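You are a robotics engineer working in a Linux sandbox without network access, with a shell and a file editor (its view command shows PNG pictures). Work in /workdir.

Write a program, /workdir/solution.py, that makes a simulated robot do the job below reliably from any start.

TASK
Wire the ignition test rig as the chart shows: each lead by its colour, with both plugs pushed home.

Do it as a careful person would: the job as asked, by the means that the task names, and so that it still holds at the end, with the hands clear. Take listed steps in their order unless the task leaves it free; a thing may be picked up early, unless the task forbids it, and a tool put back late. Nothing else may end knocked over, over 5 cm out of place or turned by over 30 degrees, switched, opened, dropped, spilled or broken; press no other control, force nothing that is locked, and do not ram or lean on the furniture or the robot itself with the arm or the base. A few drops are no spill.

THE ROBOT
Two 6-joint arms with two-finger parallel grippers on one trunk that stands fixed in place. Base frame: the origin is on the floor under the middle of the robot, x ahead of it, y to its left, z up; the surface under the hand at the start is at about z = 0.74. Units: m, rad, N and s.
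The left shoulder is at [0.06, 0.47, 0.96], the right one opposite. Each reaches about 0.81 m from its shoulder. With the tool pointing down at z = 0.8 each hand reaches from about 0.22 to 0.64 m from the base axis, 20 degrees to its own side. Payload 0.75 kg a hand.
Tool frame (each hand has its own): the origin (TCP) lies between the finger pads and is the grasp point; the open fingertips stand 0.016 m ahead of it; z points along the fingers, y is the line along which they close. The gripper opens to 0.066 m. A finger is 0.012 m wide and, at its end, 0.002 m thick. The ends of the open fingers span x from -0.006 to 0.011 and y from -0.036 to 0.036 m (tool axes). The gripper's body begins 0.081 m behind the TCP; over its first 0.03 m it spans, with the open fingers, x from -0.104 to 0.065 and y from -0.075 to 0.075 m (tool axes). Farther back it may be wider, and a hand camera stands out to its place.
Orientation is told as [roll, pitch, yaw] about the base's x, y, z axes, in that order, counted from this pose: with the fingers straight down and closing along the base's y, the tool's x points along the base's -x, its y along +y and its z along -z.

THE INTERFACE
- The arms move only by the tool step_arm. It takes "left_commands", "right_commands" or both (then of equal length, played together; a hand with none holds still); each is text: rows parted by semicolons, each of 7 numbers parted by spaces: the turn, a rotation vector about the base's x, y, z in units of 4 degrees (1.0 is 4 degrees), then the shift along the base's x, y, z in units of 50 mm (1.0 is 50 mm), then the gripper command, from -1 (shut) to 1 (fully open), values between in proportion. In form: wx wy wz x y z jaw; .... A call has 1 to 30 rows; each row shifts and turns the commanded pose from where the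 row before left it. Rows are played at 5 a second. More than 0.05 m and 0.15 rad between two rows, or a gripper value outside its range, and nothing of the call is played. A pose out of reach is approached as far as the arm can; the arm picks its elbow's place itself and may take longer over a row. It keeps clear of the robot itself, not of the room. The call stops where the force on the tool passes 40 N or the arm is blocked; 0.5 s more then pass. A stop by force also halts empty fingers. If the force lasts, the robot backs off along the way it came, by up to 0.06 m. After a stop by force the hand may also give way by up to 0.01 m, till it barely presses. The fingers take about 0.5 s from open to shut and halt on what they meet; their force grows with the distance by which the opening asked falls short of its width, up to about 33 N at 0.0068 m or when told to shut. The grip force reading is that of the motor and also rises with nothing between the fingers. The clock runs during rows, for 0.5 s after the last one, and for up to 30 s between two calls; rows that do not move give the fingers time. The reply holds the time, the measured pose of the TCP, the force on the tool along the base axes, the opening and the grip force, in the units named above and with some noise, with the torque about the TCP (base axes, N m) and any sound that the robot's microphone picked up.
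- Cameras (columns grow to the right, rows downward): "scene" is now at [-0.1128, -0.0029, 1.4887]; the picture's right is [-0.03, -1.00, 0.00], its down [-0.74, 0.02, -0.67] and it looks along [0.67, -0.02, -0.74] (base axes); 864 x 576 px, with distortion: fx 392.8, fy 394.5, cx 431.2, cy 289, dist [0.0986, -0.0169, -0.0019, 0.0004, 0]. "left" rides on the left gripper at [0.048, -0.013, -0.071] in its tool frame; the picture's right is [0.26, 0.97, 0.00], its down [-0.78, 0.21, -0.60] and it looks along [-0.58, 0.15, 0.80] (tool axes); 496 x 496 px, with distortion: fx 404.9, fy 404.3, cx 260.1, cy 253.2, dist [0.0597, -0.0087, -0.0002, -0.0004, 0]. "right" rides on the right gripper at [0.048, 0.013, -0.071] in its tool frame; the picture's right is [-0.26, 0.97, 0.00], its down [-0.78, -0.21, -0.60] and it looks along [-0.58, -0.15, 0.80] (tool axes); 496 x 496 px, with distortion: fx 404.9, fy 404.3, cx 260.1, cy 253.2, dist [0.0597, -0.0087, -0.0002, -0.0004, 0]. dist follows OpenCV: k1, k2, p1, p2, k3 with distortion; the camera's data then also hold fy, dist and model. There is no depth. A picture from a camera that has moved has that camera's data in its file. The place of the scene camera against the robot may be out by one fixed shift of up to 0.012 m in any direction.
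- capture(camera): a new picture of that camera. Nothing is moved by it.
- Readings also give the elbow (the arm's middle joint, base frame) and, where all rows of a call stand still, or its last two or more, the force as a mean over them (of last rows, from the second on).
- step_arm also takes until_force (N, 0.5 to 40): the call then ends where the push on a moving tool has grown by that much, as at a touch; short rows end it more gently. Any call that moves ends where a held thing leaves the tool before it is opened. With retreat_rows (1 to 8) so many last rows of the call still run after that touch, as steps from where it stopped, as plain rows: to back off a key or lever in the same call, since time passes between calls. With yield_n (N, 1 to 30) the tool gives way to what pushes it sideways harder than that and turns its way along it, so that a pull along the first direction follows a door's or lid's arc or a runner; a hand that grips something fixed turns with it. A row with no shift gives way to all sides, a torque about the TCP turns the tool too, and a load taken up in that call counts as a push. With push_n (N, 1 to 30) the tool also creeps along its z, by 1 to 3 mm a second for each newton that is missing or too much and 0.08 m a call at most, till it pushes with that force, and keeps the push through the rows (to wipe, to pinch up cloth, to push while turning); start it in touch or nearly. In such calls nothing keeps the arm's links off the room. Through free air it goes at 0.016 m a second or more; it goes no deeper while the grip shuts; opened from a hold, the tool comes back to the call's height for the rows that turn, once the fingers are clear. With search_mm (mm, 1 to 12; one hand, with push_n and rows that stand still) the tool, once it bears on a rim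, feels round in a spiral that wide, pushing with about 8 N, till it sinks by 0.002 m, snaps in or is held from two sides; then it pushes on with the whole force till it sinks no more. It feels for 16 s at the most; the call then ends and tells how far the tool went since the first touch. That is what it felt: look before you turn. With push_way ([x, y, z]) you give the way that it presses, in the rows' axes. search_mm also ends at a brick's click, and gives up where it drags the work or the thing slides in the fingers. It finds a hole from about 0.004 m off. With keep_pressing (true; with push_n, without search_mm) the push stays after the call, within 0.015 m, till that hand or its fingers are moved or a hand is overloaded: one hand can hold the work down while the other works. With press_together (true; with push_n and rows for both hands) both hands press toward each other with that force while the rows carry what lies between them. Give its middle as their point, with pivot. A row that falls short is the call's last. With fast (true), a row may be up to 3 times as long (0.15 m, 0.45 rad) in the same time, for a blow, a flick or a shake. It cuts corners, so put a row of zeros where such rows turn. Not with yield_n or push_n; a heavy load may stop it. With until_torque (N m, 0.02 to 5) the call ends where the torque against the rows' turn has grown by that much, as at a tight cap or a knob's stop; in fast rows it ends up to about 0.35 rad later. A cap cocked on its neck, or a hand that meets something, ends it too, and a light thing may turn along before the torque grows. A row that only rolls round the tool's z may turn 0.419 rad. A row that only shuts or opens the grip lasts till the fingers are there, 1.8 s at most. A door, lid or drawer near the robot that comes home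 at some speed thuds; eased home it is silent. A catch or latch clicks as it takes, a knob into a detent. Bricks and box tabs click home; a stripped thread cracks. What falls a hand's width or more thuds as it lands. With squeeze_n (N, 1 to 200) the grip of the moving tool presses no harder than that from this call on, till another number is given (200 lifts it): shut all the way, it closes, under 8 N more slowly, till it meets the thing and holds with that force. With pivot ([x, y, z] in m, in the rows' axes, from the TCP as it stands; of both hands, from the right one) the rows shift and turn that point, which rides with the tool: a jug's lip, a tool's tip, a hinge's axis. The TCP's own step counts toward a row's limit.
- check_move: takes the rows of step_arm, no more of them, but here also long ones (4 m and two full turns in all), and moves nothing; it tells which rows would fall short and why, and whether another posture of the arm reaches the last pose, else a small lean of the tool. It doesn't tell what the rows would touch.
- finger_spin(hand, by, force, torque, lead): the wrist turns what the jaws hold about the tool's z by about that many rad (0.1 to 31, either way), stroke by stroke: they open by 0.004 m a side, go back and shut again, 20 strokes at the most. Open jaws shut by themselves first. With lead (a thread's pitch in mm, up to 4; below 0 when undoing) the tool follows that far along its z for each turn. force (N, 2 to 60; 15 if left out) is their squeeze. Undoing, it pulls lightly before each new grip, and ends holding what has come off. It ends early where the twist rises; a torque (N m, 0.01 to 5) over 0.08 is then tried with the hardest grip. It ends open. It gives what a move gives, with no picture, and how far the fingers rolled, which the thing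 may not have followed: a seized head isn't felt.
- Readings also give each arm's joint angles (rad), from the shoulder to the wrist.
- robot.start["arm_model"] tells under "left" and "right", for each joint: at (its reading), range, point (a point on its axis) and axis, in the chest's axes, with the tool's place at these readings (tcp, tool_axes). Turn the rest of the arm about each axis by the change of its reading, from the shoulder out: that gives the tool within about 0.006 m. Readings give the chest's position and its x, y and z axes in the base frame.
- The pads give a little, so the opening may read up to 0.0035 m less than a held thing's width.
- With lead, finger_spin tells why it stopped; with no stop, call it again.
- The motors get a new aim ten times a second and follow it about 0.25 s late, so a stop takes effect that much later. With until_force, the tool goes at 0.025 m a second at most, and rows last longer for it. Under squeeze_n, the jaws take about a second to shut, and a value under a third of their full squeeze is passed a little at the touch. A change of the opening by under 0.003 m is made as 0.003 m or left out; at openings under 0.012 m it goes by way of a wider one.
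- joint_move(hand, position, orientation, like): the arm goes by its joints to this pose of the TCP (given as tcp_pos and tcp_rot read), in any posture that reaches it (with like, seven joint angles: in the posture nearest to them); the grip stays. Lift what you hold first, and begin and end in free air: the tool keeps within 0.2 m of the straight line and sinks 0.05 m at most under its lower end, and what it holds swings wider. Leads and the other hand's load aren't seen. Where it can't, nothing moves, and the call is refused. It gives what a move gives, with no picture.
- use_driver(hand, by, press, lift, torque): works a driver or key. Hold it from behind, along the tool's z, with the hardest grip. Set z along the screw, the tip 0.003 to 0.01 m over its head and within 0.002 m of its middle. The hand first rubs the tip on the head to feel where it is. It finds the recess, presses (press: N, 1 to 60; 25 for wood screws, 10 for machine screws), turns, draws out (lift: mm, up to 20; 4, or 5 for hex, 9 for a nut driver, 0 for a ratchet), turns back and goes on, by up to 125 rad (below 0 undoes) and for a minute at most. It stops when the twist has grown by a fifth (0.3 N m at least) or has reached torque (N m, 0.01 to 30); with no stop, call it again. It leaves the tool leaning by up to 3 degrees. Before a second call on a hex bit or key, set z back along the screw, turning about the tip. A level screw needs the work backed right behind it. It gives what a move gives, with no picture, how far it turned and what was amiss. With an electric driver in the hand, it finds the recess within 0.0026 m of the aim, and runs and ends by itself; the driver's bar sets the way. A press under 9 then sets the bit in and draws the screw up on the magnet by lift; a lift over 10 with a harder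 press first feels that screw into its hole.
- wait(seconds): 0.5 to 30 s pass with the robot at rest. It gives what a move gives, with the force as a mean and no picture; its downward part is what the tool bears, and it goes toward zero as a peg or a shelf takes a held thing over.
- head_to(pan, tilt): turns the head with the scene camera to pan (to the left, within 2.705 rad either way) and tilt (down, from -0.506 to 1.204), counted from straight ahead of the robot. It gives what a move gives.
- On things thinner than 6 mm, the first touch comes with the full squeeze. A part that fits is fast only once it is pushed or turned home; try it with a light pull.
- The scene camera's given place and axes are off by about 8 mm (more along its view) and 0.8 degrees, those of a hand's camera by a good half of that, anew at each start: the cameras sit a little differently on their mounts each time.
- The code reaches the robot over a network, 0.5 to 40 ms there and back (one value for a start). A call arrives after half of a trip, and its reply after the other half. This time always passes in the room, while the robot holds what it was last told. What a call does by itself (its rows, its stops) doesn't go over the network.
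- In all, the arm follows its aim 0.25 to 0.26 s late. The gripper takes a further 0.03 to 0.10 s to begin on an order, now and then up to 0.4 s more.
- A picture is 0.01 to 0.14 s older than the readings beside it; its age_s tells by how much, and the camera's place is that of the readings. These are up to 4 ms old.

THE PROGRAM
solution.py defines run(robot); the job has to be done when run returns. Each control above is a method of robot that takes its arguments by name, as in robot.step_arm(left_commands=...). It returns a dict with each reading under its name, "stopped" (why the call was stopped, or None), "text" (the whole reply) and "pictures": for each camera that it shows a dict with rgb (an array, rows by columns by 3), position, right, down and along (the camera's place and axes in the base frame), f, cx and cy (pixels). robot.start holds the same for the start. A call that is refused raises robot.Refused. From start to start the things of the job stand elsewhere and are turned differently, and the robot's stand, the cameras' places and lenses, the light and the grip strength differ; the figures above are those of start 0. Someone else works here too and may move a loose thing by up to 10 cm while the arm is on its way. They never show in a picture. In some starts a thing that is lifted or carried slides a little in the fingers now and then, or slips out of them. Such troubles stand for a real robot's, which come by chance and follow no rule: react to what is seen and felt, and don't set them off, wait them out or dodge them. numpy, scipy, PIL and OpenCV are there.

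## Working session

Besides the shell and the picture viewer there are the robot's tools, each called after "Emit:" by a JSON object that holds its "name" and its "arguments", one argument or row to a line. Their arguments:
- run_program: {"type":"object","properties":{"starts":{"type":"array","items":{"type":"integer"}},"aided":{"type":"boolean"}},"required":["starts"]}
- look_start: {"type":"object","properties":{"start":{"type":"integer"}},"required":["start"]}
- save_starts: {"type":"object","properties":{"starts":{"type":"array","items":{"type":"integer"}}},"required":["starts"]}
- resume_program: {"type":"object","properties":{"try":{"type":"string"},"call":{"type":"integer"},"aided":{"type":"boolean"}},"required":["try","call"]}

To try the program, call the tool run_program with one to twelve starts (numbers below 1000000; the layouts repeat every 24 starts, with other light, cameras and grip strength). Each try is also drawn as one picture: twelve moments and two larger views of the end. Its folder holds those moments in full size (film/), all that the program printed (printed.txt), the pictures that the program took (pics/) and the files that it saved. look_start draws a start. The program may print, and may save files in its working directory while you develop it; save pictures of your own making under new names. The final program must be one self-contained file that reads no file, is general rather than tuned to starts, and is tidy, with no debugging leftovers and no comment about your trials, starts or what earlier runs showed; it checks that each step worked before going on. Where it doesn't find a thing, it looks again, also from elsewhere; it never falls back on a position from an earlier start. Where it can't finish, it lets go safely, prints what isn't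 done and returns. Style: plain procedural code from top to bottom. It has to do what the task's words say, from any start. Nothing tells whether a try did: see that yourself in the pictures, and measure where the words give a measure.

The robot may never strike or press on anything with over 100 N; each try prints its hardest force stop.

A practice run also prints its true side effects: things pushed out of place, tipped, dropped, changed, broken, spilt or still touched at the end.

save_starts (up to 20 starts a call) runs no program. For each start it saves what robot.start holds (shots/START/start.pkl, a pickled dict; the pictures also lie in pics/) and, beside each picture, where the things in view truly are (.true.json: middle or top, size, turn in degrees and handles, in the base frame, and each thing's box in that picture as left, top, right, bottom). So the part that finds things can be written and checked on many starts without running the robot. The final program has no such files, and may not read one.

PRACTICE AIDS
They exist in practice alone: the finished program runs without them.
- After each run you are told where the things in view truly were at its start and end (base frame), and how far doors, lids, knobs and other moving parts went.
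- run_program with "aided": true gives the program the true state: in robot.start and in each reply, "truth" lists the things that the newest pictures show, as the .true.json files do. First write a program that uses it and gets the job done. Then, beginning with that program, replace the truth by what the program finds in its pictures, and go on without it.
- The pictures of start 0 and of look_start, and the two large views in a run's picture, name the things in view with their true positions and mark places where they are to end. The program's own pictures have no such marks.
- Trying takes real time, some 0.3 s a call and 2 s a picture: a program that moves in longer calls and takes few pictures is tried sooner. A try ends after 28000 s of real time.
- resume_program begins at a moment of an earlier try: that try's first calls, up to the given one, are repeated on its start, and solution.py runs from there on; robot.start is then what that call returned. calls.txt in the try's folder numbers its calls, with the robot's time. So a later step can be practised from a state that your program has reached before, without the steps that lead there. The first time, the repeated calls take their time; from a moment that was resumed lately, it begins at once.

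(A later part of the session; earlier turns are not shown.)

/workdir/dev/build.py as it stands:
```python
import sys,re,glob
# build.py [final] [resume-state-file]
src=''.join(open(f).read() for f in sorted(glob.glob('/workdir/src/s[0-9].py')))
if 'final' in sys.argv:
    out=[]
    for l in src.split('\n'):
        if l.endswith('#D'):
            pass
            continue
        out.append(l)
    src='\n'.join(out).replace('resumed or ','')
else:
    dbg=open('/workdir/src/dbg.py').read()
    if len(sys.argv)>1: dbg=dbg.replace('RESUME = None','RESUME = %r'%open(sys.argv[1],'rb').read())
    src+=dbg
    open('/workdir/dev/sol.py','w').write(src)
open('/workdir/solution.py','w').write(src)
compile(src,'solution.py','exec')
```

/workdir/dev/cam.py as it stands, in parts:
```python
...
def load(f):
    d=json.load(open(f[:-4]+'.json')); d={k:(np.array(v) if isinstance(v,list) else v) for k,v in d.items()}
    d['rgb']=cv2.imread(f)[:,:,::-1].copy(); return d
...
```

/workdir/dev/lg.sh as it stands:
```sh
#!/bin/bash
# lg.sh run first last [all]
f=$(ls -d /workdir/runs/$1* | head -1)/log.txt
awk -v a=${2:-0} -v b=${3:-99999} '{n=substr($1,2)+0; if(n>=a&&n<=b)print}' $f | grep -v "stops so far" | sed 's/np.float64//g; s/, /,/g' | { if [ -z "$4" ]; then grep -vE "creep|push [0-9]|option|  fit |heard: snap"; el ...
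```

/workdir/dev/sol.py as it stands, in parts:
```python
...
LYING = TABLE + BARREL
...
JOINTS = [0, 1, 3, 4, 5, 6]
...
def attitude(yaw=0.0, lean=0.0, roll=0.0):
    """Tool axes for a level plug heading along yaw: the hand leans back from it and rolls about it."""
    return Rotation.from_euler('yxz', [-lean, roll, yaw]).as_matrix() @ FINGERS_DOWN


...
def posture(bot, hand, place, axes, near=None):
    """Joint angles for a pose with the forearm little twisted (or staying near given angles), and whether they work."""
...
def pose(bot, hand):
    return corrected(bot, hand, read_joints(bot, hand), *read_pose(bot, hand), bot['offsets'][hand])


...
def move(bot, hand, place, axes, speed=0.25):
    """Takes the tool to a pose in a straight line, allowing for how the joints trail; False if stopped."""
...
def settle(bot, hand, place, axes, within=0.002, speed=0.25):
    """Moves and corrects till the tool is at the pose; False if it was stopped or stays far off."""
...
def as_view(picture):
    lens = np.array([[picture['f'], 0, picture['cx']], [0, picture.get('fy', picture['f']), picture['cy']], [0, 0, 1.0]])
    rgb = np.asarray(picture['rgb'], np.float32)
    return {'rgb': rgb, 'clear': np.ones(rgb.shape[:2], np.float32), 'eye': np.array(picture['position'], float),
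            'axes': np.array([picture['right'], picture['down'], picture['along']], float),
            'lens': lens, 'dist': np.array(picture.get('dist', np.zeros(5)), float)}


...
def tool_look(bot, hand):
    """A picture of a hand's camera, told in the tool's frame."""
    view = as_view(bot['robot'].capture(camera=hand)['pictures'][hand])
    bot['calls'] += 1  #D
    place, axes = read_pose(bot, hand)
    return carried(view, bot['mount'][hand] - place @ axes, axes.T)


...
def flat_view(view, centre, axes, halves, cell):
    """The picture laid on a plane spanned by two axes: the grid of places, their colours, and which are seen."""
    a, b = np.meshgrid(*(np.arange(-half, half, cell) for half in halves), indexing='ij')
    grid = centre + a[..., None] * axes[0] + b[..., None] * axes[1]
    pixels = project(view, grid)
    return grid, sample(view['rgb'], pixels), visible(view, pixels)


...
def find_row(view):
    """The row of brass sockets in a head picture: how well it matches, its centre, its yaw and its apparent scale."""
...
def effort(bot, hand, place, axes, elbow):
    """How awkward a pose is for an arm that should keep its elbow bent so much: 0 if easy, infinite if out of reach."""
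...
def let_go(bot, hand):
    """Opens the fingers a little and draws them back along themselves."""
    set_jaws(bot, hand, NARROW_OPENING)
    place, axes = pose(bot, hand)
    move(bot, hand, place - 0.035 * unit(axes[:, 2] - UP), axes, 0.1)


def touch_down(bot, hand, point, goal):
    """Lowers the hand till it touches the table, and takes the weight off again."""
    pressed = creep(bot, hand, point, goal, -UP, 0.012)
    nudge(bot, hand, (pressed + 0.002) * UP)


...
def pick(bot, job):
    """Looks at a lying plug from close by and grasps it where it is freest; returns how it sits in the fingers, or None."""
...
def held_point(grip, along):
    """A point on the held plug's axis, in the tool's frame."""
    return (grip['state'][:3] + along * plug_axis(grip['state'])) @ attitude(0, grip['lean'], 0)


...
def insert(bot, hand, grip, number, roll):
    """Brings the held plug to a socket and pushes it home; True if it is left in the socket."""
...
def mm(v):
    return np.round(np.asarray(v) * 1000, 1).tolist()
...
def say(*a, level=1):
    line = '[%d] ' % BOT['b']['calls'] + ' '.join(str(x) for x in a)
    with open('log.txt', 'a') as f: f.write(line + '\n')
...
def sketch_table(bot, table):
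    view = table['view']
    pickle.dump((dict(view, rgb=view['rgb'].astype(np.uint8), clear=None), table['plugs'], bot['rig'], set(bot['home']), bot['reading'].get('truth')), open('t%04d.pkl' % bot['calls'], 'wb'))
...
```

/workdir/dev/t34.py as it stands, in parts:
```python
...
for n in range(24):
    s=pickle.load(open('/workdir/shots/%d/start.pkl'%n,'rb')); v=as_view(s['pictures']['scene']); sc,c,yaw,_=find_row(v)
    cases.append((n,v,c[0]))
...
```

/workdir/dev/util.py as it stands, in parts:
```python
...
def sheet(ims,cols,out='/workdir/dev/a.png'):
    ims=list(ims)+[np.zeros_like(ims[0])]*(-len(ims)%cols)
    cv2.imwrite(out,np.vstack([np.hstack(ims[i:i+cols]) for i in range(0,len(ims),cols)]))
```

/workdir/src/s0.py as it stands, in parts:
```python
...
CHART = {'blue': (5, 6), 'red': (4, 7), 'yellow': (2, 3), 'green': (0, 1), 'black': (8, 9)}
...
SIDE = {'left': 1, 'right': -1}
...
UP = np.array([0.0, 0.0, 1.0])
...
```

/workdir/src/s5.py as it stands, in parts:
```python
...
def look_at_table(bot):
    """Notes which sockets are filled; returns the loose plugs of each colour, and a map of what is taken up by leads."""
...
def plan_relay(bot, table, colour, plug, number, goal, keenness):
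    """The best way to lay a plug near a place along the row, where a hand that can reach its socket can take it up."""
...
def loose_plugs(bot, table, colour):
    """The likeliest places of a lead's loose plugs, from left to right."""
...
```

View /workdir/dev/a.png

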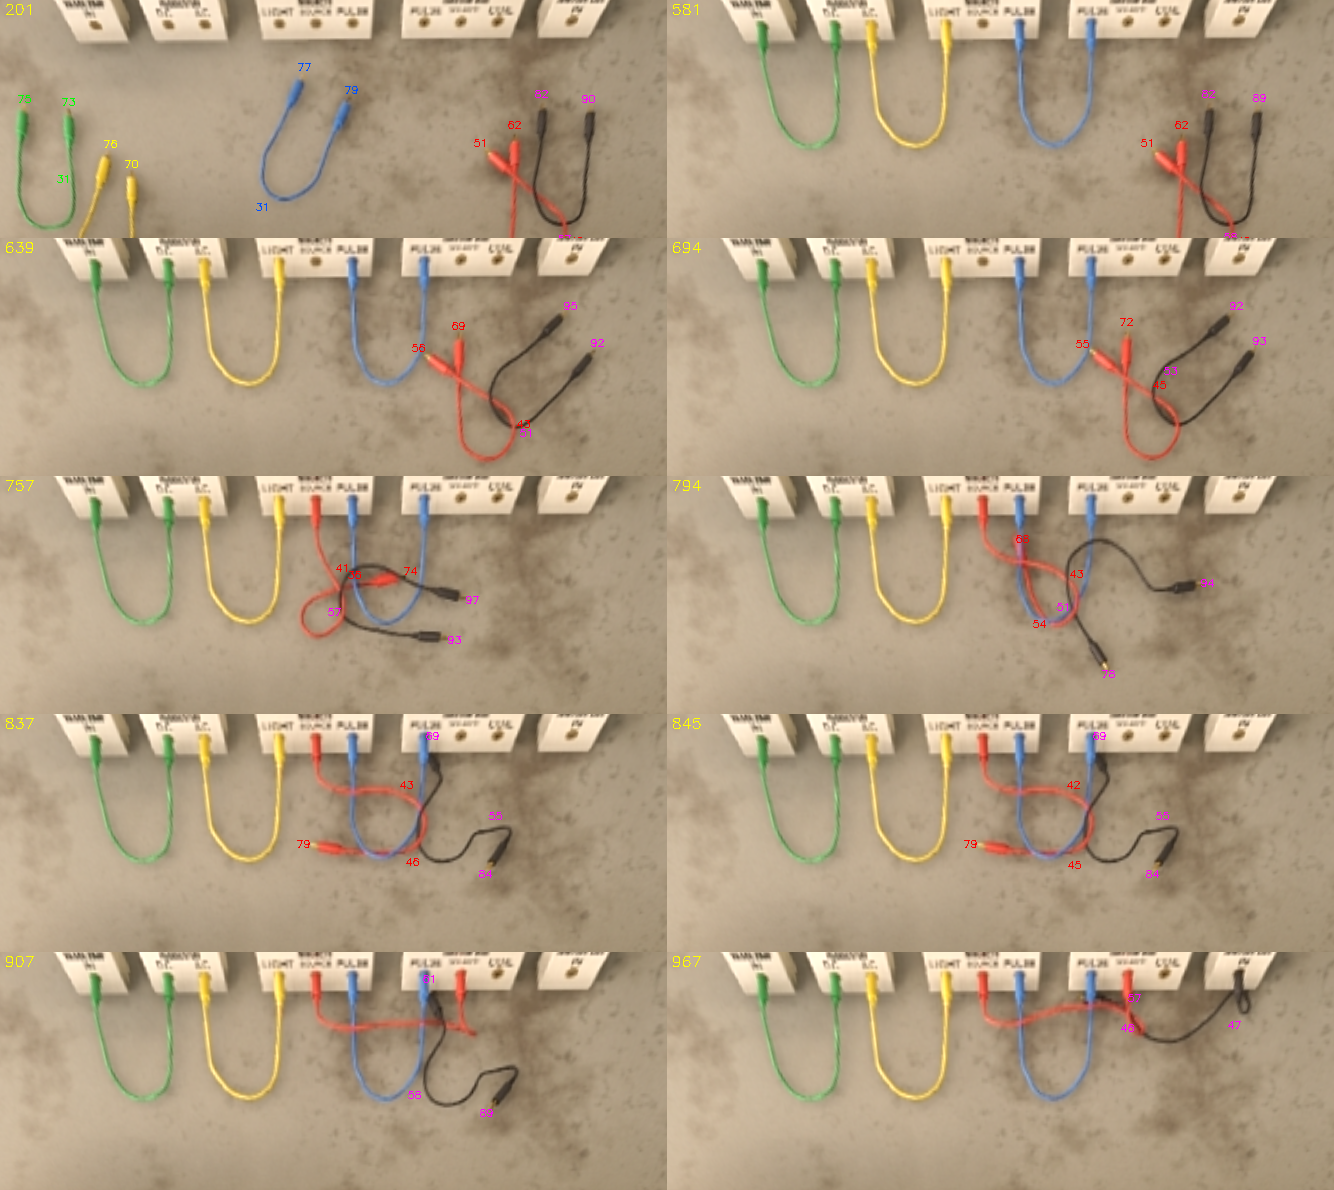

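```bash
cd /workdir; cat dev/tv.py; python3 - <<'EOF'
import sys,pickle,glob,json; sys.path.insert(0,'/workdir/dev')
from sol import *
ims=[]
C={'red':(0,0,255),'green':(0,160,0),'blue':(255,80,0),'yellow':(0,200,220),'black':(0,0,0)}
for n in range(24):
    s=pickle.load(open('/workdir/shots/%d/start.pkl'%n,'rb')); v=as_view(s['pictures']['scene']); sc,c,yaw,_=find_row(v)
    rgb=flat_view(v,np.r_[c[0]-0.15,c[1],LYING],np.eye(3),(0.17,0.46),0.00175)[1][::-1,::-1,::-1].astype(np.uint8).copy()
    cv2.putText(rgb,str(n),(3,20),0,0.7,(0,255,255),2); ims.append(rgb[:194,:525])
cv2.imwrite('/workdir/dev/a.png',np.vstack([np.hstack(ims[i:i+3]) for i in range(0,24,3)]))
EOF
```

```text
import sys,pickle,glob; sys.path.insert(0,'/workdir/dev')
import sol; from sol import *
from util import *
# tv.py run cols calls... : head views with candidates
run=glob.glob('/workdir/runs/'+sys.argv[1]+'*')[0]; ims=[]
col={'green':(0,255,0),'yellow':(0,255,255),'red':(0,0,255),'blue':(255,80,0),'black':(255,0,255)}
for n in sys.argv[3:]:
    v,plugs,rig,home,truth=pickle.load(open(f'{run}/t{int(n):04d}.pkl','rb')); v['rgb']=v['rgb'].astype(np.float32); v['clear']=np.ones(v['rgb'].shape[:2],np.float32)
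    cell=0.00135; c=np.array([rig['centre'][0]-0.11,rig['centre'][1],LYING])
    grid,rgb,_=flat_view(v,c,-np.eye(3),(0.16,0.45),cell)
    im=np.ascontiguousarray(np.clip(rgb[...,::-1]*225/np.percentile(rgb,97),0,255).astype(np.uint8))
    P=lambda p:(int((grid[0,0,1]-p[1])/cell),int((grid[0,0,0]-p[0])/cell))
    for k,l in plugs.items():
        for p in l[:3]:
            cv2.putText(im,'%d'%(100*p['score']),P(p['place']+0.034*heading(p['yaw'])+[-.004,.01,0]),0,0.35,col[k],1)
    cv2.putText(im,str(n),(4,14),0,0.5,(0,255,255),1); ims.append(im)
sheet(ims,int(sys.argv[2]))
```

View /workdir/dev/a.png

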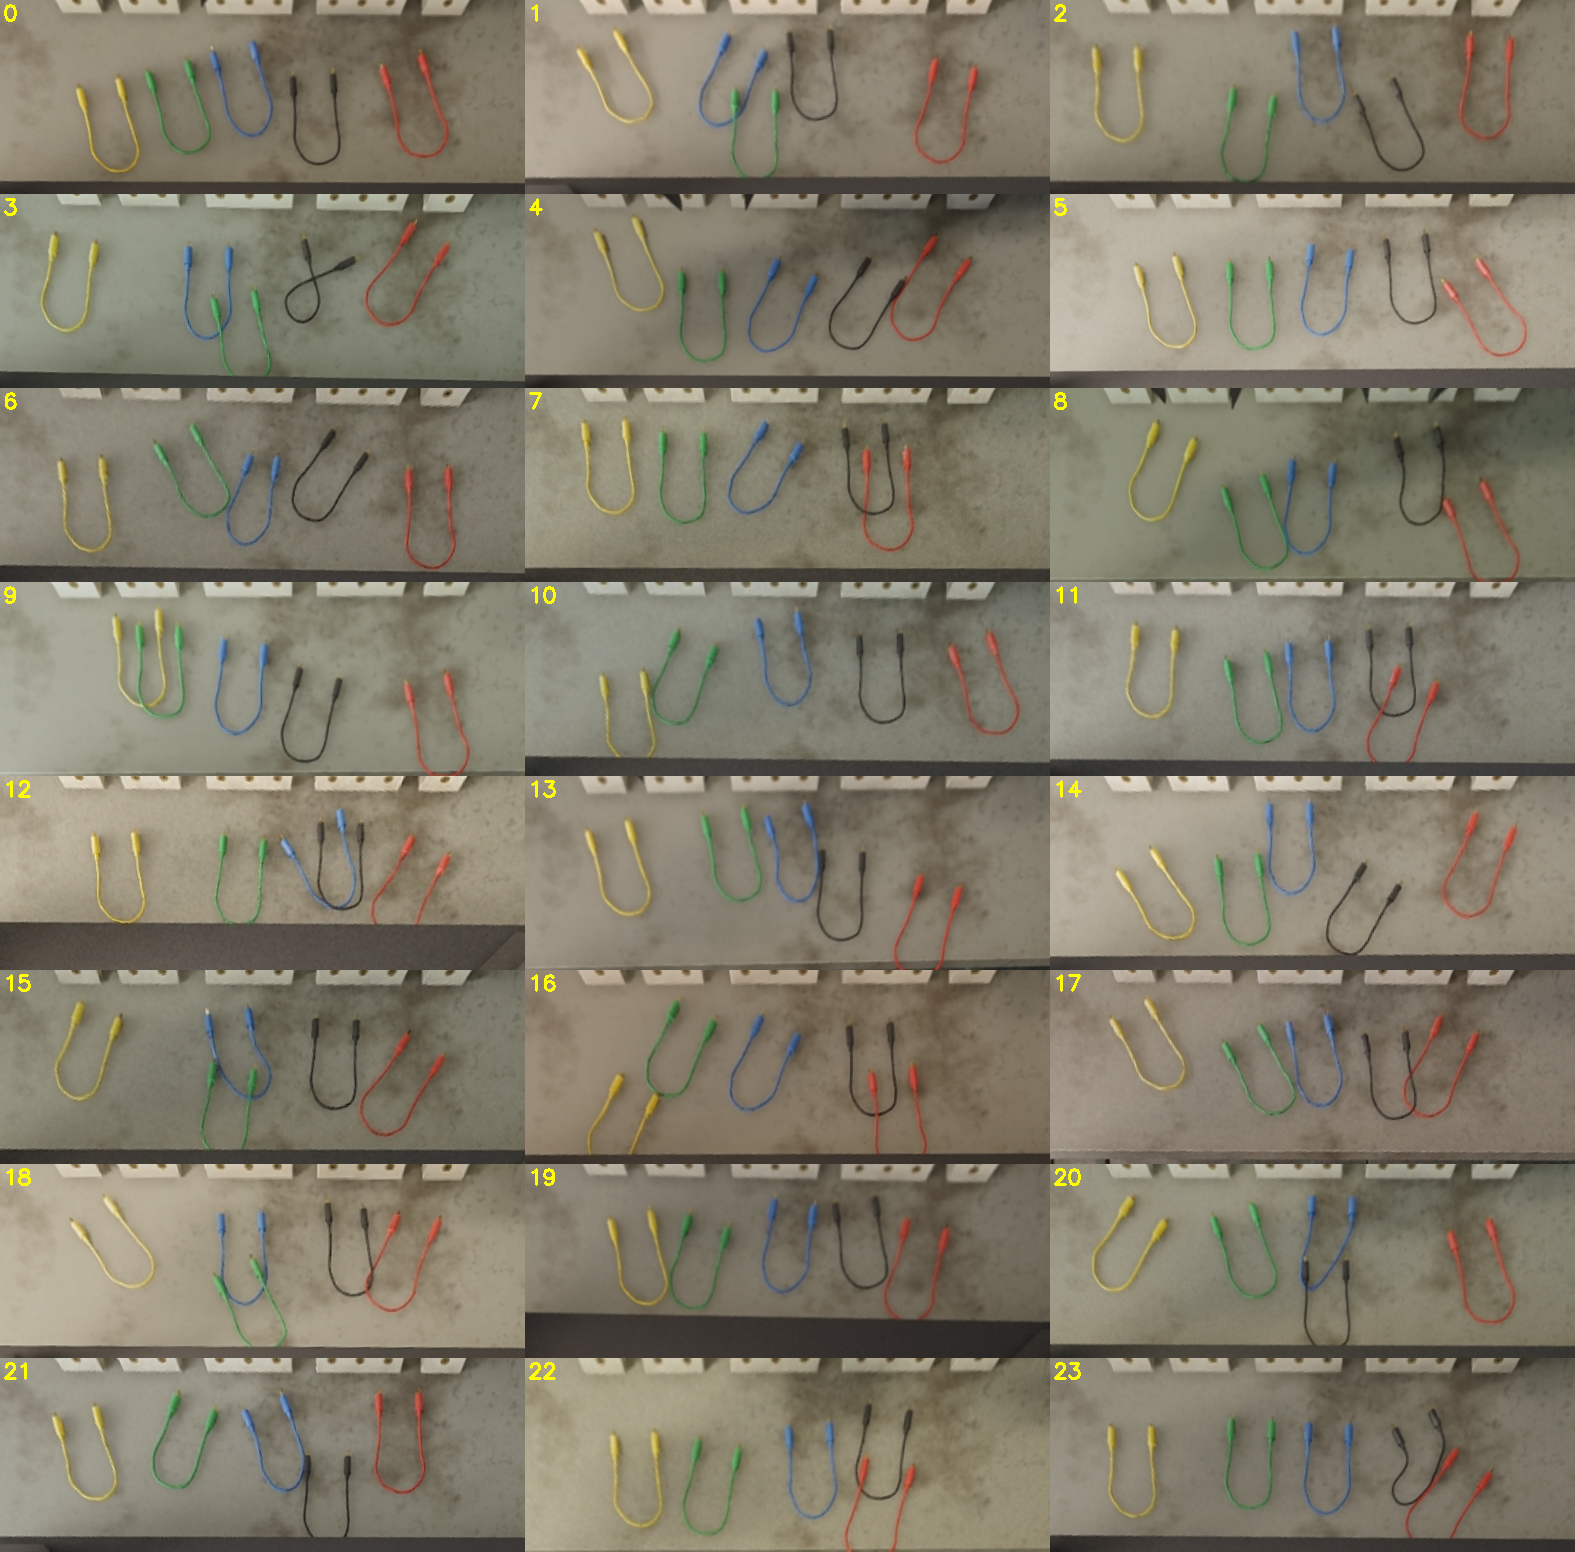

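```bash
cd /workdir; cat dev/exp.py | head -60; cat dev/util.py; python3 - <<'EOF'
import sys,pickle,glob; sys.path.insert(0,'/workdir/dev')
from sol import *
st=pickle.load(open('/workdir/runs/026_start16/state0036.pkl','rb')) if glob.glob('/workdir/runs/026_start16/state0036.pkl') else pickle.load(open(sorted(glob.glob('/workdir/runs/026_start16/state*'))[0],'rb'))
print(sorted(glob.glob('/workdir/runs/026_start16/state*'))[:3])
st.update(reading={'chest position':[0,0,0.96]})
print(np.array(st['model']['left']['range'])[JOINTS].round(2))
for lean in (0.2,0.45,0.58):
  for z in (0.9,1.05):
    print('lean',lean,'z',z)
    for x in (0.28,0.33,0.38,0.44,0.5):
        print('  x',x,' '.join('%5.1f/%.2f'%(effort(st,'left',np.array([x,y,z]),attitude(0,lean),0.7),posture(st,'left',np.array([x,y,z]),attitude(0,lean))[0][4]) for y in (-0.1,0,0.1,0.2,0.3,0.4,0.5)))
EOF
```

```text
import sys
# exp.py experiment-file state-file [name=value...]: builds solution.py = debug program with run() replaced
import subprocess
subprocess.run(['python3','/workdir/dev/build.py',sys.argv[2]],check=True)
src=open('/workdir/solution.py').read()
src+='\n'+'\n'.join(sys.argv[3:])+'\n'+open(sys.argv[1]).read()+'''
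def run(robot):
    bot = {'robot': robot, 'reading': robot.start}
    restore(bot)
    experiment(bot)
'''
open('/workdir/solution.py','w').write(src)
import json,cv2,glob,numpy as np
np.set_printoptions(precision=4,suppress=True,linewidth=200)
def loadv(f,mod=None):
    f=glob.glob(f)[0]
    d=json.load(open(f[:-4]+'.json')); d['rgb']=cv2.imread(f)[:,:,::-1]
    return {'rgb': np.asarray(d['rgb'], np.float32), 'eye': np.array(d['position'], float),
            'axes': np.array([d['right'], d['down'], d['along']], float),
            'lens': np.array([[d['f'], 0, d['cx']], [0, d['fy'], d['cy']], [0, 0, 1.0]]),'dist': np.array(d['dist'], float)}
def crop(v,pts,size=150,z=3,cols=None,centre=None,gain=1.3):
    c=np.clip(np.mean(pts,0) if centre is None else centre,size/2,np.array(v['rgb'].shape[1::-1])-size/2-1).astype(int)-size//2
    im=np.clip(v['rgb'][c[1]:c[1]+size,c[0]:c[0]+size,::-1]*gain,0,255).astype(np.uint8)
    im=cv2.resize(im,None,fx=z,fy=z,interpolation=cv2.INTER_CUBIC)
    for k,p in enumerate(pts):
        q=(p-c+0.5)*z-0.5; cv2.circle(im,(int(round(q[0])),int(round(q[1]))),1,(255,0,255) if cols is None or cols[k] else (255,255,255),-1)
    return np.ascontiguousarray(im[::-1,::-1]) if v['rgb'].shape[0]==v['rgb'].shape[1] else im
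def sheet(ims,cols,out='/workdir/dev/a.png'):
    ims=list(ims)+[np.zeros_like(ims[0])]*(-len(ims)%cols)
    cv2.imwrite(out,np.vstack([np.hstack(ims[i:i+cols]) for i in range(0,len(ims),cols)]))
['/workdir/runs/026_start16/state0036.pkl', '/workdir/runs/026_start16/state0077.pkl', '/workdir/runs/026_start16/state0115.pkl']
[[-3.05  3.05]
 [-1.82  1.22]
 [ 0.03  3.11]
 [-3.05  3.05]
 [-1.83  2.2 ]
 [-3.05  3.05]]
lean 0.2 z 0.9
  x 0.28   inf/1.80   0.0/1.23   0.0/1.03   0.0/0.90   0.0/0.83   0.0/0.81   0.0/0.80
  x 0.33   inf/0.17   0.0/1.27   0.0/1.05   0.0/0.91   0.0/0.82   0.0/0.78   0.0/0.77
  x 0.38   inf/1.16   0.0/1.34   0.0/1.09   0.0/0.94   0.0/0.84   0.0/0.79   0.0/0.78
  x 0.44   inf/1.31   1.4/1.50   0.0/1.16   0.0/0.99   0.0/0.89   0.0/0.83   0.0/0.82
  x 0.5   inf/1.62   inf/-0.70   0.0/1.28   0.0/1.08   0.0/0.96   0.0/0.90   0.0/0.89
lean 0.2 z 1.05
  x 0.28   inf/2.17   0.0/1.71   0.0/1.49   0.0/1.40   0.0/1.37   0.0/1.38   0.0/1.38
  x 0.33   inf/2.18   1.6/1.80   0.0/1.50   0.0/1.39   0.0/1.35   0.0/1.33   0.0/1.33
  x 0.38   inf/2.19   inf/0.21   0.0/1.55   0.0/1.41   0.0/1.34   0.0/1.31   0.0/1.31
  x 0.44   inf/2.06   inf/1.91   0.0/1.65   0.0/1.45   0.0/1.36   0.0/1.32   0.0/1.31
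  x 0.5   inf/1.58   inf/1.97   inf/-2.37   0.0/1.55   0.0/1.43   0.0/1.37   0.0/1.36
lean 0.45 z 0.9
  x 0.28   2.1/1.50   0.0/1.13   0.0/0.94   0.0/0.80   0.0/0.70   0.0/0.60   0.0/0.56
  x 0.33   inf/1.47   0.0/1.13   0.0/0.92   0.0/0.76   0.0/0.63   0.0/0.51   0.0/0.48
  x 0.38   inf/1.89   0.0/1.14   0.0/0.91   0.0/0.74   0.0/0.60   0.0/0.48   0.0/0.46
  x 0.44   inf/-0.09   0.0/1.20   0.0/0.93   0.0/0.75   0.0/0.60   0.0/0.50   0.0/0.48
  x 0.5   inf/1.17   3.6/1.36   0.0/0.99   0.0/0.79   0.0/0.64   0.0/0.55   0.0/0.53
lean 0.45 z 1.05
  x 0.28   inf/1.58   0.0/1.54   0.0/1.36   0.0/1.27   0.0/1.22   0.0/1.19   0.0/1.17
  x 0.33   inf/1.85   0.0/1.55   0.0/1.33   0.0/1.22   0.0/1.14   0.0/1.09   0.0/1.08
  x 0.38   inf/1.80   0.1/1.60   0.0/1.33   0.0/1.19   0.0/1.10   0.0/1.04   0.0/1.03
  x 0.44   inf/1.75   inf/1.61   0.0/1.35   0.0/1.18   0.0/1.08   0.0/1.02   0.0/1.00
  x 0.5   inf/1.70   inf/1.11   0.0/1.44   0.0/1.22   0.0/1.10   0.0/1.03   0.0/1.02
lean 0.58 z 0.9
  x 0.28   0.2/1.43   0.0/1.11   0.0/0.93   0.0/0.80   0.0/0.68   0.0/0.52   0.0/0.44
  x 0.33   inf/1.47   0.0/1.08   0.0/0.89   0.0/0.73   0.0/0.58   0.0/0.39   0.0/0.32
  x 0.38   inf/1.57   0.0/1.08   0.0/0.86   0.0/0.69   0.0/0.52   0.0/0.34   0.1/0.28
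  x 0.44   inf/1.67   0.0/1.10   0.0/0.85   0.0/0.66   0.0/0.49   0.0/0.33   0.1/0.29
  x 0.5   inf/-0.19   0.0/1.18   0.0/0.87   0.0/0.67   0.0/0.50   0.0/0.37   0.0/0.34
lean 0.58 z 1.05
  x 0.28   inf/1.36   0.0/1.48   0.0/1.31   0.0/1.22   0.0/1.17   0.0/1.10   0.0/1.06
  x 0.33   inf/1.63   0.0/1.46   0.0/1.26   0.0/1.15   0.0/1.06   0.0/0.97   0.0/0.95
  x 0.38   inf/1.83   0.0/1.47   0.0/1.23   0.0/1.09   0.0/0.98   0.0/0.90   0.0/0.88
  x 0.44   inf/1.99   inf/1.56   0.0/1.23   0.0/1.06   0.0/0.94   0.0/0.85   0.0/0.84
  x 0.5   inf/1.92   inf/-2.71   0.0/1.27   0.0/1.07   0.0/0.94   0.0/0.85   0.0/0.84
```

```bash
cd /workdir; cat > dev/e10.py <<'EOF'
def snap(bot, tag):
    pic = bot['robot'].capture(camera='scene')['pictures']['scene']; bot['calls'] += 1
    cv2.imwrite('x%04d_%s.png' % (bot['calls'], tag), np.asarray(pic['rgb'])[:, :, ::-1])

def high_relay(bot, job, path):
    hand, spot = job['hand'], job['spot']
    grip = pick(bot, job)
    if grip is None: return
    axes = attitude(bot['rig']['yaw'], job['lean'], job['roll'])
    here, now = pose(bot, hand)
    move(bot, hand, np.r_[here[:2], 0.805], now, 0.12)
    for share in np.linspace(0, 1, 11):
        top = np.r_[(here + share * (spot - here))[:2], 1.06]
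        if effort(bot, hand, top, axes, 0.7) < 1: break
    settle(bot, hand, top, axes, 0.015, 0.12); snap(bot, 'top')
    for k, (dx, dy, dz) in enumerate(path):
        move(bot, hand, spot + [dx, dy * SIDE[hand], dz], axes, 0.12)
        if k in (0, len(path) - 1): snap(bot, 'p%d' % k)
    middle = held_point(grip, 0)
    settle(bot, hand, spot + 0.015 * UP - axes @ middle, axes, 0.004, 0.12)
    touch_down(bot, hand, middle, spot); let_go(bot, hand)
    sketch_table(bot, look_at_table(bot)); snap(bot, 'end')

def experiment(bot):
    paths = [[(0, -0.1, 0.32), (0, -0.05, 0.15)],
             [(0.02, -0.07, 0.32), (0.02, -0.07, 0.26), (-0.07, -0.07, 0.17), (-0.07, 0, 0.1)]]
    for colour, goal, which, path in (('black', -0.42, -1, paths[0]), ('green', 0.44, 0, paths[1]), ('red', -0.2, -1, paths[1]), ('blue', 0.1, 0, paths[0])):
        table = look_at_table(bot)
        plug = loose_plugs(bot, table, colour)[which]
        job = plan_relay(bot, table, colour, plug, CHART[colour][which], goal, 25); job.update(colour=colour, plug=plug)
        say('JOB', colour, job['hand'], mm(job['spot']))
        high_relay(bot, job, path)
EOF
python3 dev/exp.py dev/e10.py runs/026_start16/state0036.pkl; sed -n '34,38p' runs/026_start16/calls.txt | cut -c1-100
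```

```text
34 40.6 s step_arm
35 43.9 s step_arm
36 44.6 s step_arm
37 50.3 s capture
38 55.2 s step_arm
```

Emit:
{"name": "resume_program", "arguments": {
  "try": "026_start16",
  "call": 36
}}

```text
start 16: the program ran to its end; ended at 258 s after 190 calls; force stops 0; side effects: none; picture: runs/027_start16/film.png
truly, at the start (base frame, m): green test lead middle [0.369, 0.209, 0.743]; green bullet plug middle [0.462, 0.202, 0.746], turned -116.0 degrees; green bullet plug middle [0.431, 0.139, 0.746], turned -116.0 degrees; yellow test lead middle [0.244, 0.31, 0.743]; yellow bullet plug middle [0.337, 0.3, 0.746], turned -118.0 degrees; yellow bullet plug middle [0.304, 0.239, 0.746], turned -118.0 degrees; red test lead middle [0.249, -0.187, 0.743]; red bullet plug middle [0.339, -0.138, 0.746], turned -82.0 degrees; red bullet plug middle [0.35, -0.208, 0.746], turned -82.0 degrees; blue test lead middle [0.344, 0.065, 0.743]; blue bullet plug middle [0.437, 0.059, 0.746], turned -116.0 degrees; blue bullet plug middle [0.407, -0.004, 0.746], turned -116.0 degrees; black test lead middle [0.335, -0.14, 0.743]; black bullet plug middle [0.419, -0.099, 0.746], turned -86.0 degrees; black bullet plug middle [0.423, -0.169, 0.746], turned -86.0 degrees; wiring chart middle [0.766, 0.117, 0.873], turned -78.0 degrees
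truly, at the end (base frame, m): green test lead middle [0.284, 0.418, 0.743]; green bullet plug middle [0.393, 0.445, 0.746], turned -91.0 degrees; green bullet plug middle [0.33, 0.333, 0.746], turned -121.0 degrees; yellow test lead middle [0.244, 0.309, 0.743]; yellow bullet plug middle [0.337, 0.3, 0.746], turned -118.0 degrees; yellow bullet plug middle [0.302, 0.236, 0.746], turned -120.0 degrees; red test lead middle [0.302, -0.154, 0.743]; red bullet plug middle [0.37, -0.068, 0.746], turned -60.0 degrees; red bullet plug middle [0.415, -0.191, 0.746], turned -91.0 degrees; blue test lead middle [0.286, 0.055, 0.743]; blue bullet plug middle [0.392, 0.103, 0.746], turned -89.0 degrees; blue bullet plug middle [0.308, -0.067, 0.746], turned -156.0 degrees; black test lead middle [0.305, -0.357, 0.743]; black bullet plug middle [0.378, -0.267, 0.746], turned -55.0 degrees; black bullet plug middle [0.391, -0.413, 0.746], turned -93.0 degrees
```

```bash
cd /workdir; cat > dev/xv.py <<'EOF'
import sys,glob,cv2,numpy as np; sys.path.insert(0,'/workdir/dev')
from util import *
ims=[]
for f in sorted(glob.glob('/workdir/runs/'+sys.argv[1]+'*/x0*.png')):
    im=cv2.imread(f)[90:400,170:700].copy(); cv2.putText(im,f.split('/')[-1],(3,15),0,0.5,(0,255,255),1); ims.append(cv2.resize(im,None,fx=.85,fy=.85,interpolation=cv2.INTER_AREA))
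sheet(ims,4)
EOF
python3 dev/xv.py 027
```

```text
(no output)
```

View /workdir/dev/a.png

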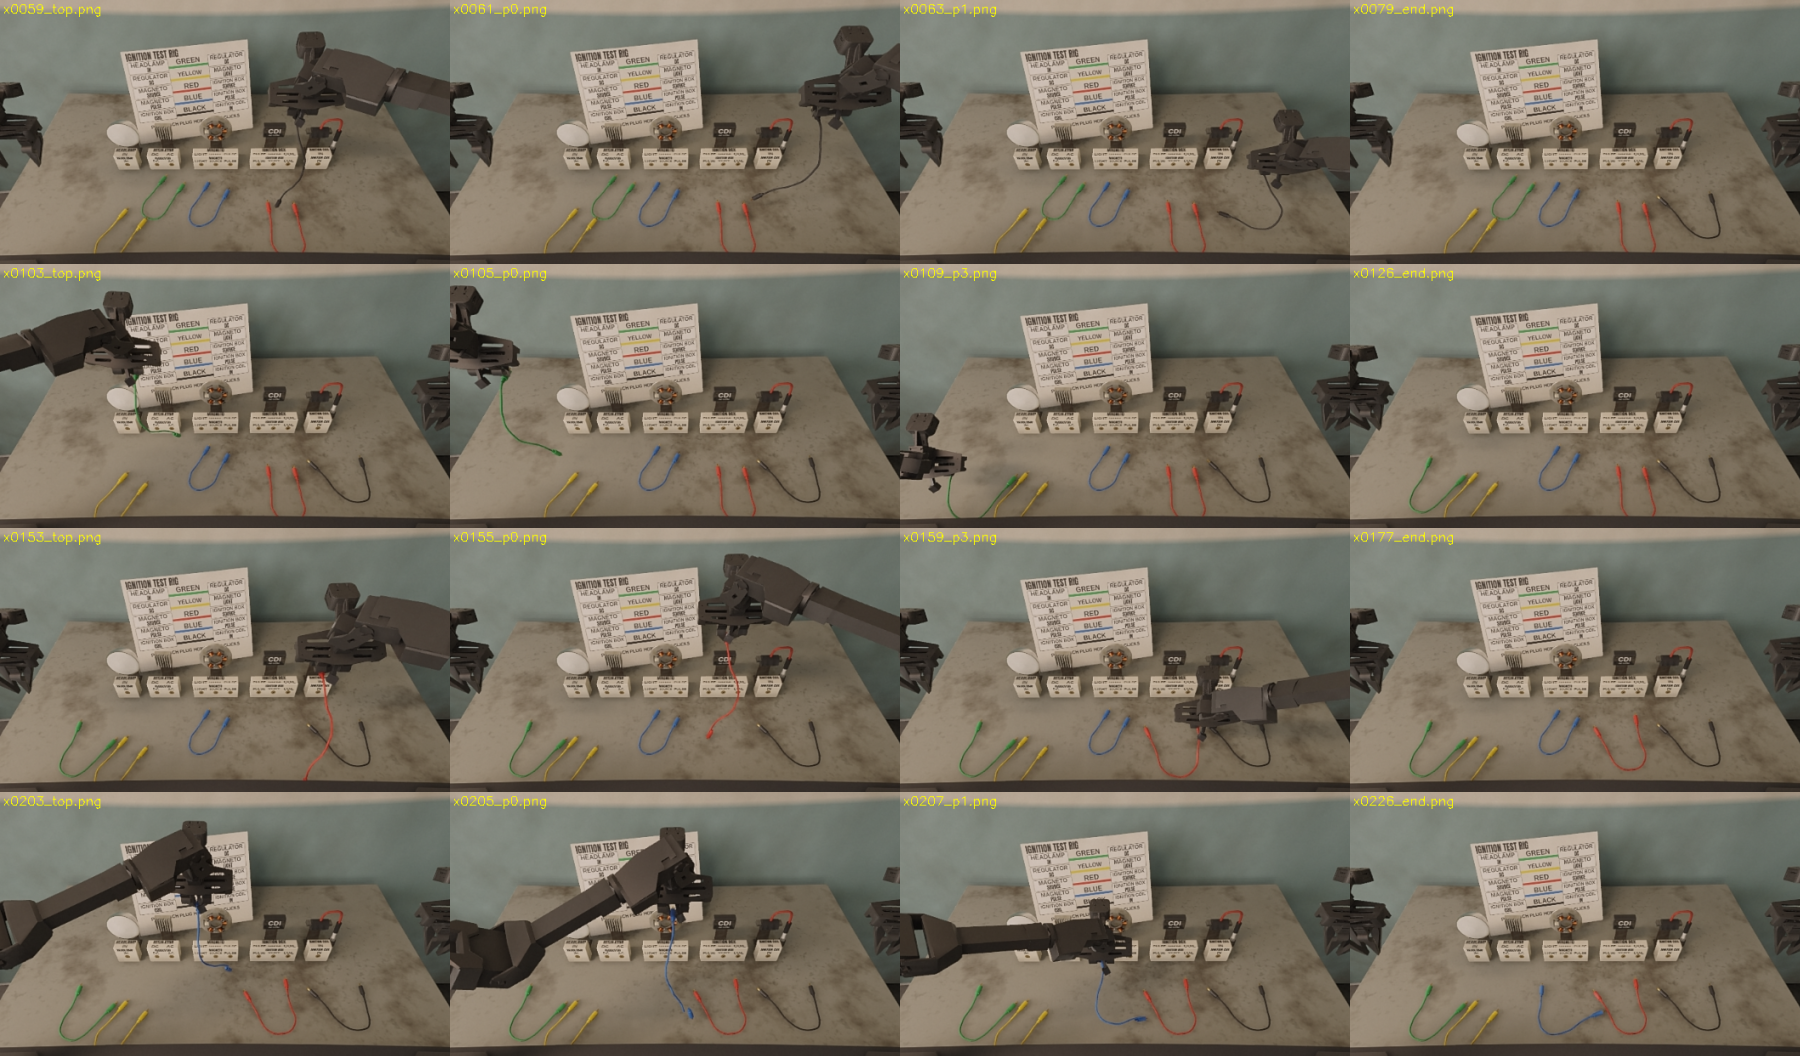

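```bash
cd /workdir; W=170 dev/lg.sh 026_start1/ 936 962 all | grep -v creep; echo; W=170 dev/lg.sh 026_start1/ 1000 1060 | grep -A3 "INSPECT 5"; echo; W=200 dev/lg.sh 026_start12 113 195 | grep -v "^$"; W=200 dev/lg.sh 026_start12 691 712 all; W=200 dev/lg.sh 026_start1/ 452 502; grep -h " gap " runs/026*/log.txt | awk '{print $3,$5,$7}' | tr '\n' ';'
```

```text
[113] JOB black 9 right lean 0.58 roll 0 from [388.2,-221.5,746.0] yaw 0.00 score 0.68 cost -17.1 relay to [325.3,-488.4,746.0]
[117]   plug merit 1.11 [386.3,-220.3,746.4] [0.   0.03]
[117]   crowding [(0.0),(0.0),(0.0),(0.0),(0.0),(0.0)] along 0.0 nose False
[122]   plug merit 1.07 [386.3,-221.3,746.0] [0.   0.04]
[135]   shut 0.0103 seen [386.3,-221.3,745.8] grasp [386.6,-221.4,746.5]
[149] STOP right stopped in row 1 (right hand): the force on the tool passed its limit at 42 N (the readings are from after the stop); the commanded pose is now the measured one [323.3,-488.2,757.1] [
[155] JOB black 9 right lean 0.58 roll 0 from [326.7,-245.5,746.0] yaw 1.18 score 0.73 cost -17.5 relay to [326.0,-428.4,746.0]
[159]   plug merit 0.90 [322.8,-246.1,746.3] [ 1.03 -0.05]
[159]   crowding [(0.07),(0.05),(0.04),(0.02),(0.02),(0.01)] along 0.0 nose False
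[165]   plug merit 1.22 [322.8,-245.5,747.0] [ 1.05 -0.05]
[175] STOP right stopped in row 1 (right hand): the force on the tool passed its limit at 40 N (the readings are from after the stop); the commanded pose is now the measured one [320.7,-248.1,760.0] [
[177]   shut 0.0105 seen [322.8,-245.5,749.6] grasp [321.0,-245.2,750.1]
[194] JOB yellow 3 left lean 0.45 roll 0.0 from [376.2,168.5,746.0] yaw 0.00 score 0.60 cost 2.1 
[691]   option black 8 [332.7,-427.0,746.0] yaw -0.13 score 0.87 base 3.00 job 0.06 right  None
[691] JOB black 8 right lean 0.45 roll -0.0 from [332.7,-427.0,746.0] yaw -0.13 score 0.87 cost 3.1 
[695]   plug merit 1.08 [328.2,-427.1,745.3] [-0.07  0.03]
[695]   crowding [(0.0),(0.0),(0.0),(0.0),(0.0),(0.0)] along 0.0 nose True
[699]   plug merit 1.29 [330.0,-428.0,744.6] [-0.06  0.06]
[700]     creep [-1.3,2.0,19.3] pressed 0.0
[701]     creep [-2.6,1.8,14.6] pressed 0.0
[702]     creep [-3.1,0.4,11.0] pressed 0.0
[703]     creep [-2.9,0.4,6.4] pressed 0.0
[704]     creep [-1.9,0.1,3.3] pressed 0.0
[705]     creep [-1.1,-0.0,1.7] pressed 0.0
[706]     creep [-0.6,0.0,0.8] pressed 1.0
[707] STOP right stopped in row 1 (right hand): the force on the tool passed its limit at 42 N (the readings are from after the stop); the commanded pose is now the measured one [327.7,-427.9,757.3] [
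[707]     creep [-0.3,-0.1,0.6] pressed 2.4
[709]   shut 0.0105 seen [330.0,-428.0,745.8] grasp [327.2,-428.3,746.3]
0.0 0.61 0.24;0.0 0.58 0.21;0.0 0.66 0.30;0.0 0.68 0.31;0.0 0.64 0.23;0.0 0.28 0.23;0.0 0.67 0.42;0.0 0.80 0.35;0.2 0.79 0.25;0.2 0.80 0.23;0.0 0.60 0.24;0.0 0.58 0.21;0.0 0.66 0.31;0.0 0.67 0.31;0.0 0.63 0.23;0.0 0.27 0.23;0.0 0.68 0.41;0.0 0.80 0.35;0.2 0.79 0.24;0.0 0.80 0.24;0.0 0.60 0.22;0.0 0.60 0.22;0.0 0.67 0.30;0.0 0.68 0.31;0.0 0.63 0.23;0.0 0.30 0.24;0.2 0.68 0.42;0.0 0.80 0.34;0.2 0.79 0.25;0.0 0.78 0.28;0.0 0.68 0.26;0.0 0.70 0.27;0.0 0.74 0.34;0.0 0.76 0.33;0.0 0.75 0.27;0.2 0.53 0.34;0.2 0.55 0.35;0.0 0.76 0.28;0.2 0.75 0.25;0.0 0.73 0.22;0.0 0.74 0.35;0.0 0.76 0.33;0.0 0.83 0.38;0.0 0.81 0.45;0.0 0.74 0.29;0.2 0.62 0.39;0.0 0.67 0.41;0.0 0.78 0.28;0.0 0.75 0.25;0.0 0.74 0.34;0.0 0.74 0.31;0.0 0.83 0.40;0.0 0.82 0.42;0.0 0.75 0.27;0.2 0.52 0.37;0.2 0.58 0.35;0.0 0.75 0.28;0.2 0.72 0.22;0.0 0.70 0.24;awk: fatal: cannot open file `/workdir/runs/026_start1/calls.txt/log.txt' for reading: Not a directory
awk: fatal: cannot open file `/workdir/runs/026_start1/calls.txt/log.txt' for reading: Not a directory
awk: fatal: cannot open file `/workdir/runs/026_start1/calls.txt/log.txt' for reading: Not a directory
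```

```bash
cd /workdir; sed -i 's#ls -d /workdir/runs/$1\* | head -1#ls -d /workdir/runs/$1 /workdir/runs/$1* 2>/dev/null | head -1#' dev/lg.sh; W=170 dev/lg.sh 026_start1 936 962 all | grep -v creep; W=200 dev/lg.sh 026_start1 452 502; cat dev/vv.py; ls runs/026_start1 | grep -E '^v09[34]'
```

```text
[940]   plug merit 1.25 [491.7,85.9,765.1] [-0.    0.04]
[946]   shut 0.0099 seen [491.7,85.9,765.1] grasp [490.9,86.1,765.4]
[947]     push 2 [9.0,0.1,-0.1] [-6.8,3.6,3.6] [-0.04,0.01,0.09] False
[948]     push 4 [9.1,0.1,-0.1] [-11.3,5.2,3.6] [-0.15,-0.14,-0.1] False
[949]     push 6 [9.1,0.2,-0.1] [-10.2,4.2,3.8] [-0.19,0.06,0.03] False
[950]     push 8 [9.2,0.1,-0.0] [-15.4,6.9,2.0] [-0.24,-0.13,-0.21] False
[951]     push 10 [9.3,0.2,-0.0] [-17.0,7.8,2.9] [-0.28,0.02,-0.06] False
[952]     push 12 [9.3,0.2,-0.1] [-16.4,3.7,3.6] [-0.19,0.28,0.06] False
[953]     push 14 [9.4,0.2,-0.1] [-23.7,9.1,2.6] [-0.25,0.0,-0.13] False
[954]     push 16 [9.5,0.1,-0.1] [-17.6,-0.1,2.6] [0.17,0.39,0.21] False
[955]     push 18 [9.6,0.1,-0.1] [-23.4,3.5,3.6] [0.16,0.42,0.13] False
[956]     push 20 [10.0,0.0,-0.3] [-19.0,-3.8,5.9] [0.11,0.49,0.31] False
[957] STOP left stopped in row 5 (left hand): the arm was blocked; the commanded pose is now the measured one [489.5,85.9,776.8] [-1.0,-1.2,2.6]
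[957]     push 22 [9.6,-0.3,-0.4] [-1.0,-1.2,2.6] [-0.08,-0.06,0.04] False
[957]   pushed 22 depth 9.6 snapped False torque [-0.08,-0.06,0.04]
[452] JOB green 1 left lean 0.58 roll 0.15 from [419.0,515.0,746.0] yaw 0.00 score 0.65 cost 3.5 
[456]   plug merit 1.35 [420.1,511.4,748.4] [ 0.04 -0.16]
[456]   crowding [(0.21),(0.2),(0.17),(0.15),(0.14),(0.12)] along 4.0 nose False
[461]   plug merit 1.24 [419.8,511.2,748.1] [ 0.04 -0.17]
[473]   shut 0.0101 seen [419.8,511.2,745.1] grasp [421.8,509.5,745.9]
[486]   touched [-0.1,-0.5,7.4]
[489]   held share 0.67 [-4.3,0.7,-10.2] [ 0.065 -0.44 ] expected [1.7,0.0,-12.1] [0.    0.006]
[489]   ring [([0.0,-1.9,1.9],(0.31))]
[499] SETBACK
[502] JOB green 0 left lean 0.58 roll 0.15 from [399.5,444.5,746.0] yaw 0.39 score 0.69 cost 0.6 
import sys,pickle,glob; sys.path.insert(0,'/workdir/dev')
import sol; from sol import *
from util import *
# vv.py run tag cols size zoom call...
run,tag,cols,size,z=sys.argv[1],sys.argv[2],int(sys.argv[3]),int(sys.argv[4]),float(sys.argv[5])
fs=sorted(glob.glob(f'/workdir/runs/{run}*/v*_{tag}_*.pkl'),key=lambda f:int(f.split('_')[-1][:-4]))
calls=[int(c) for c in sys.argv[6:]]
ims=[];last=None
for f in fs:
    n=int(f.split('/v')[-1][:4])
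    if (calls and n not in calls) or n==last: continue
    last=n
    v,s=pickle.load(open(f,'rb')); v['rgb']=v['rgb'].astype(np.float32); v['clear']=v['clear'].astype(np.float32)
    P,I,sh=plug_outline(v,s); px=project(v,P[0])
    g=200/np.percentile(v['rgb'],97)
    im=crop(v,px,size,z,cols=sh&visible(v,px),gain=g*1.2); cv2.putText(im,str(n),(4,14),0,0.5,(0,255,255),1); ims.append(im)
sheet(ims,cols)
v0931_plug_87.pkl
v0933_plug_88.pkl
v0935_plug_89.pkl
v0940_plug_90.pkl
```

```bash
cd /workdir; python3 dev/vv.py 026_start1 plug 4 200 2 933 935 456 461; cp dev/a.png dev/b.png; python3 dev/tv.py 026_start1 2 199 452 621 729; python3 -c "
import cv2,numpy as np
a=cv2.imread('/workdir/dev/a.png');b=cv2.imread('/workdir/dev/b.png');w=max(a.shape[1],b.shape[1])
p=lambda i:np.pad(i,((0,0),(0,w-i.shape[1]),(0,0)))
cv2.imwrite('/workdir/dev/a.png',np.vstack([p(b),p(a)]))"
```

```text
(no output)
```

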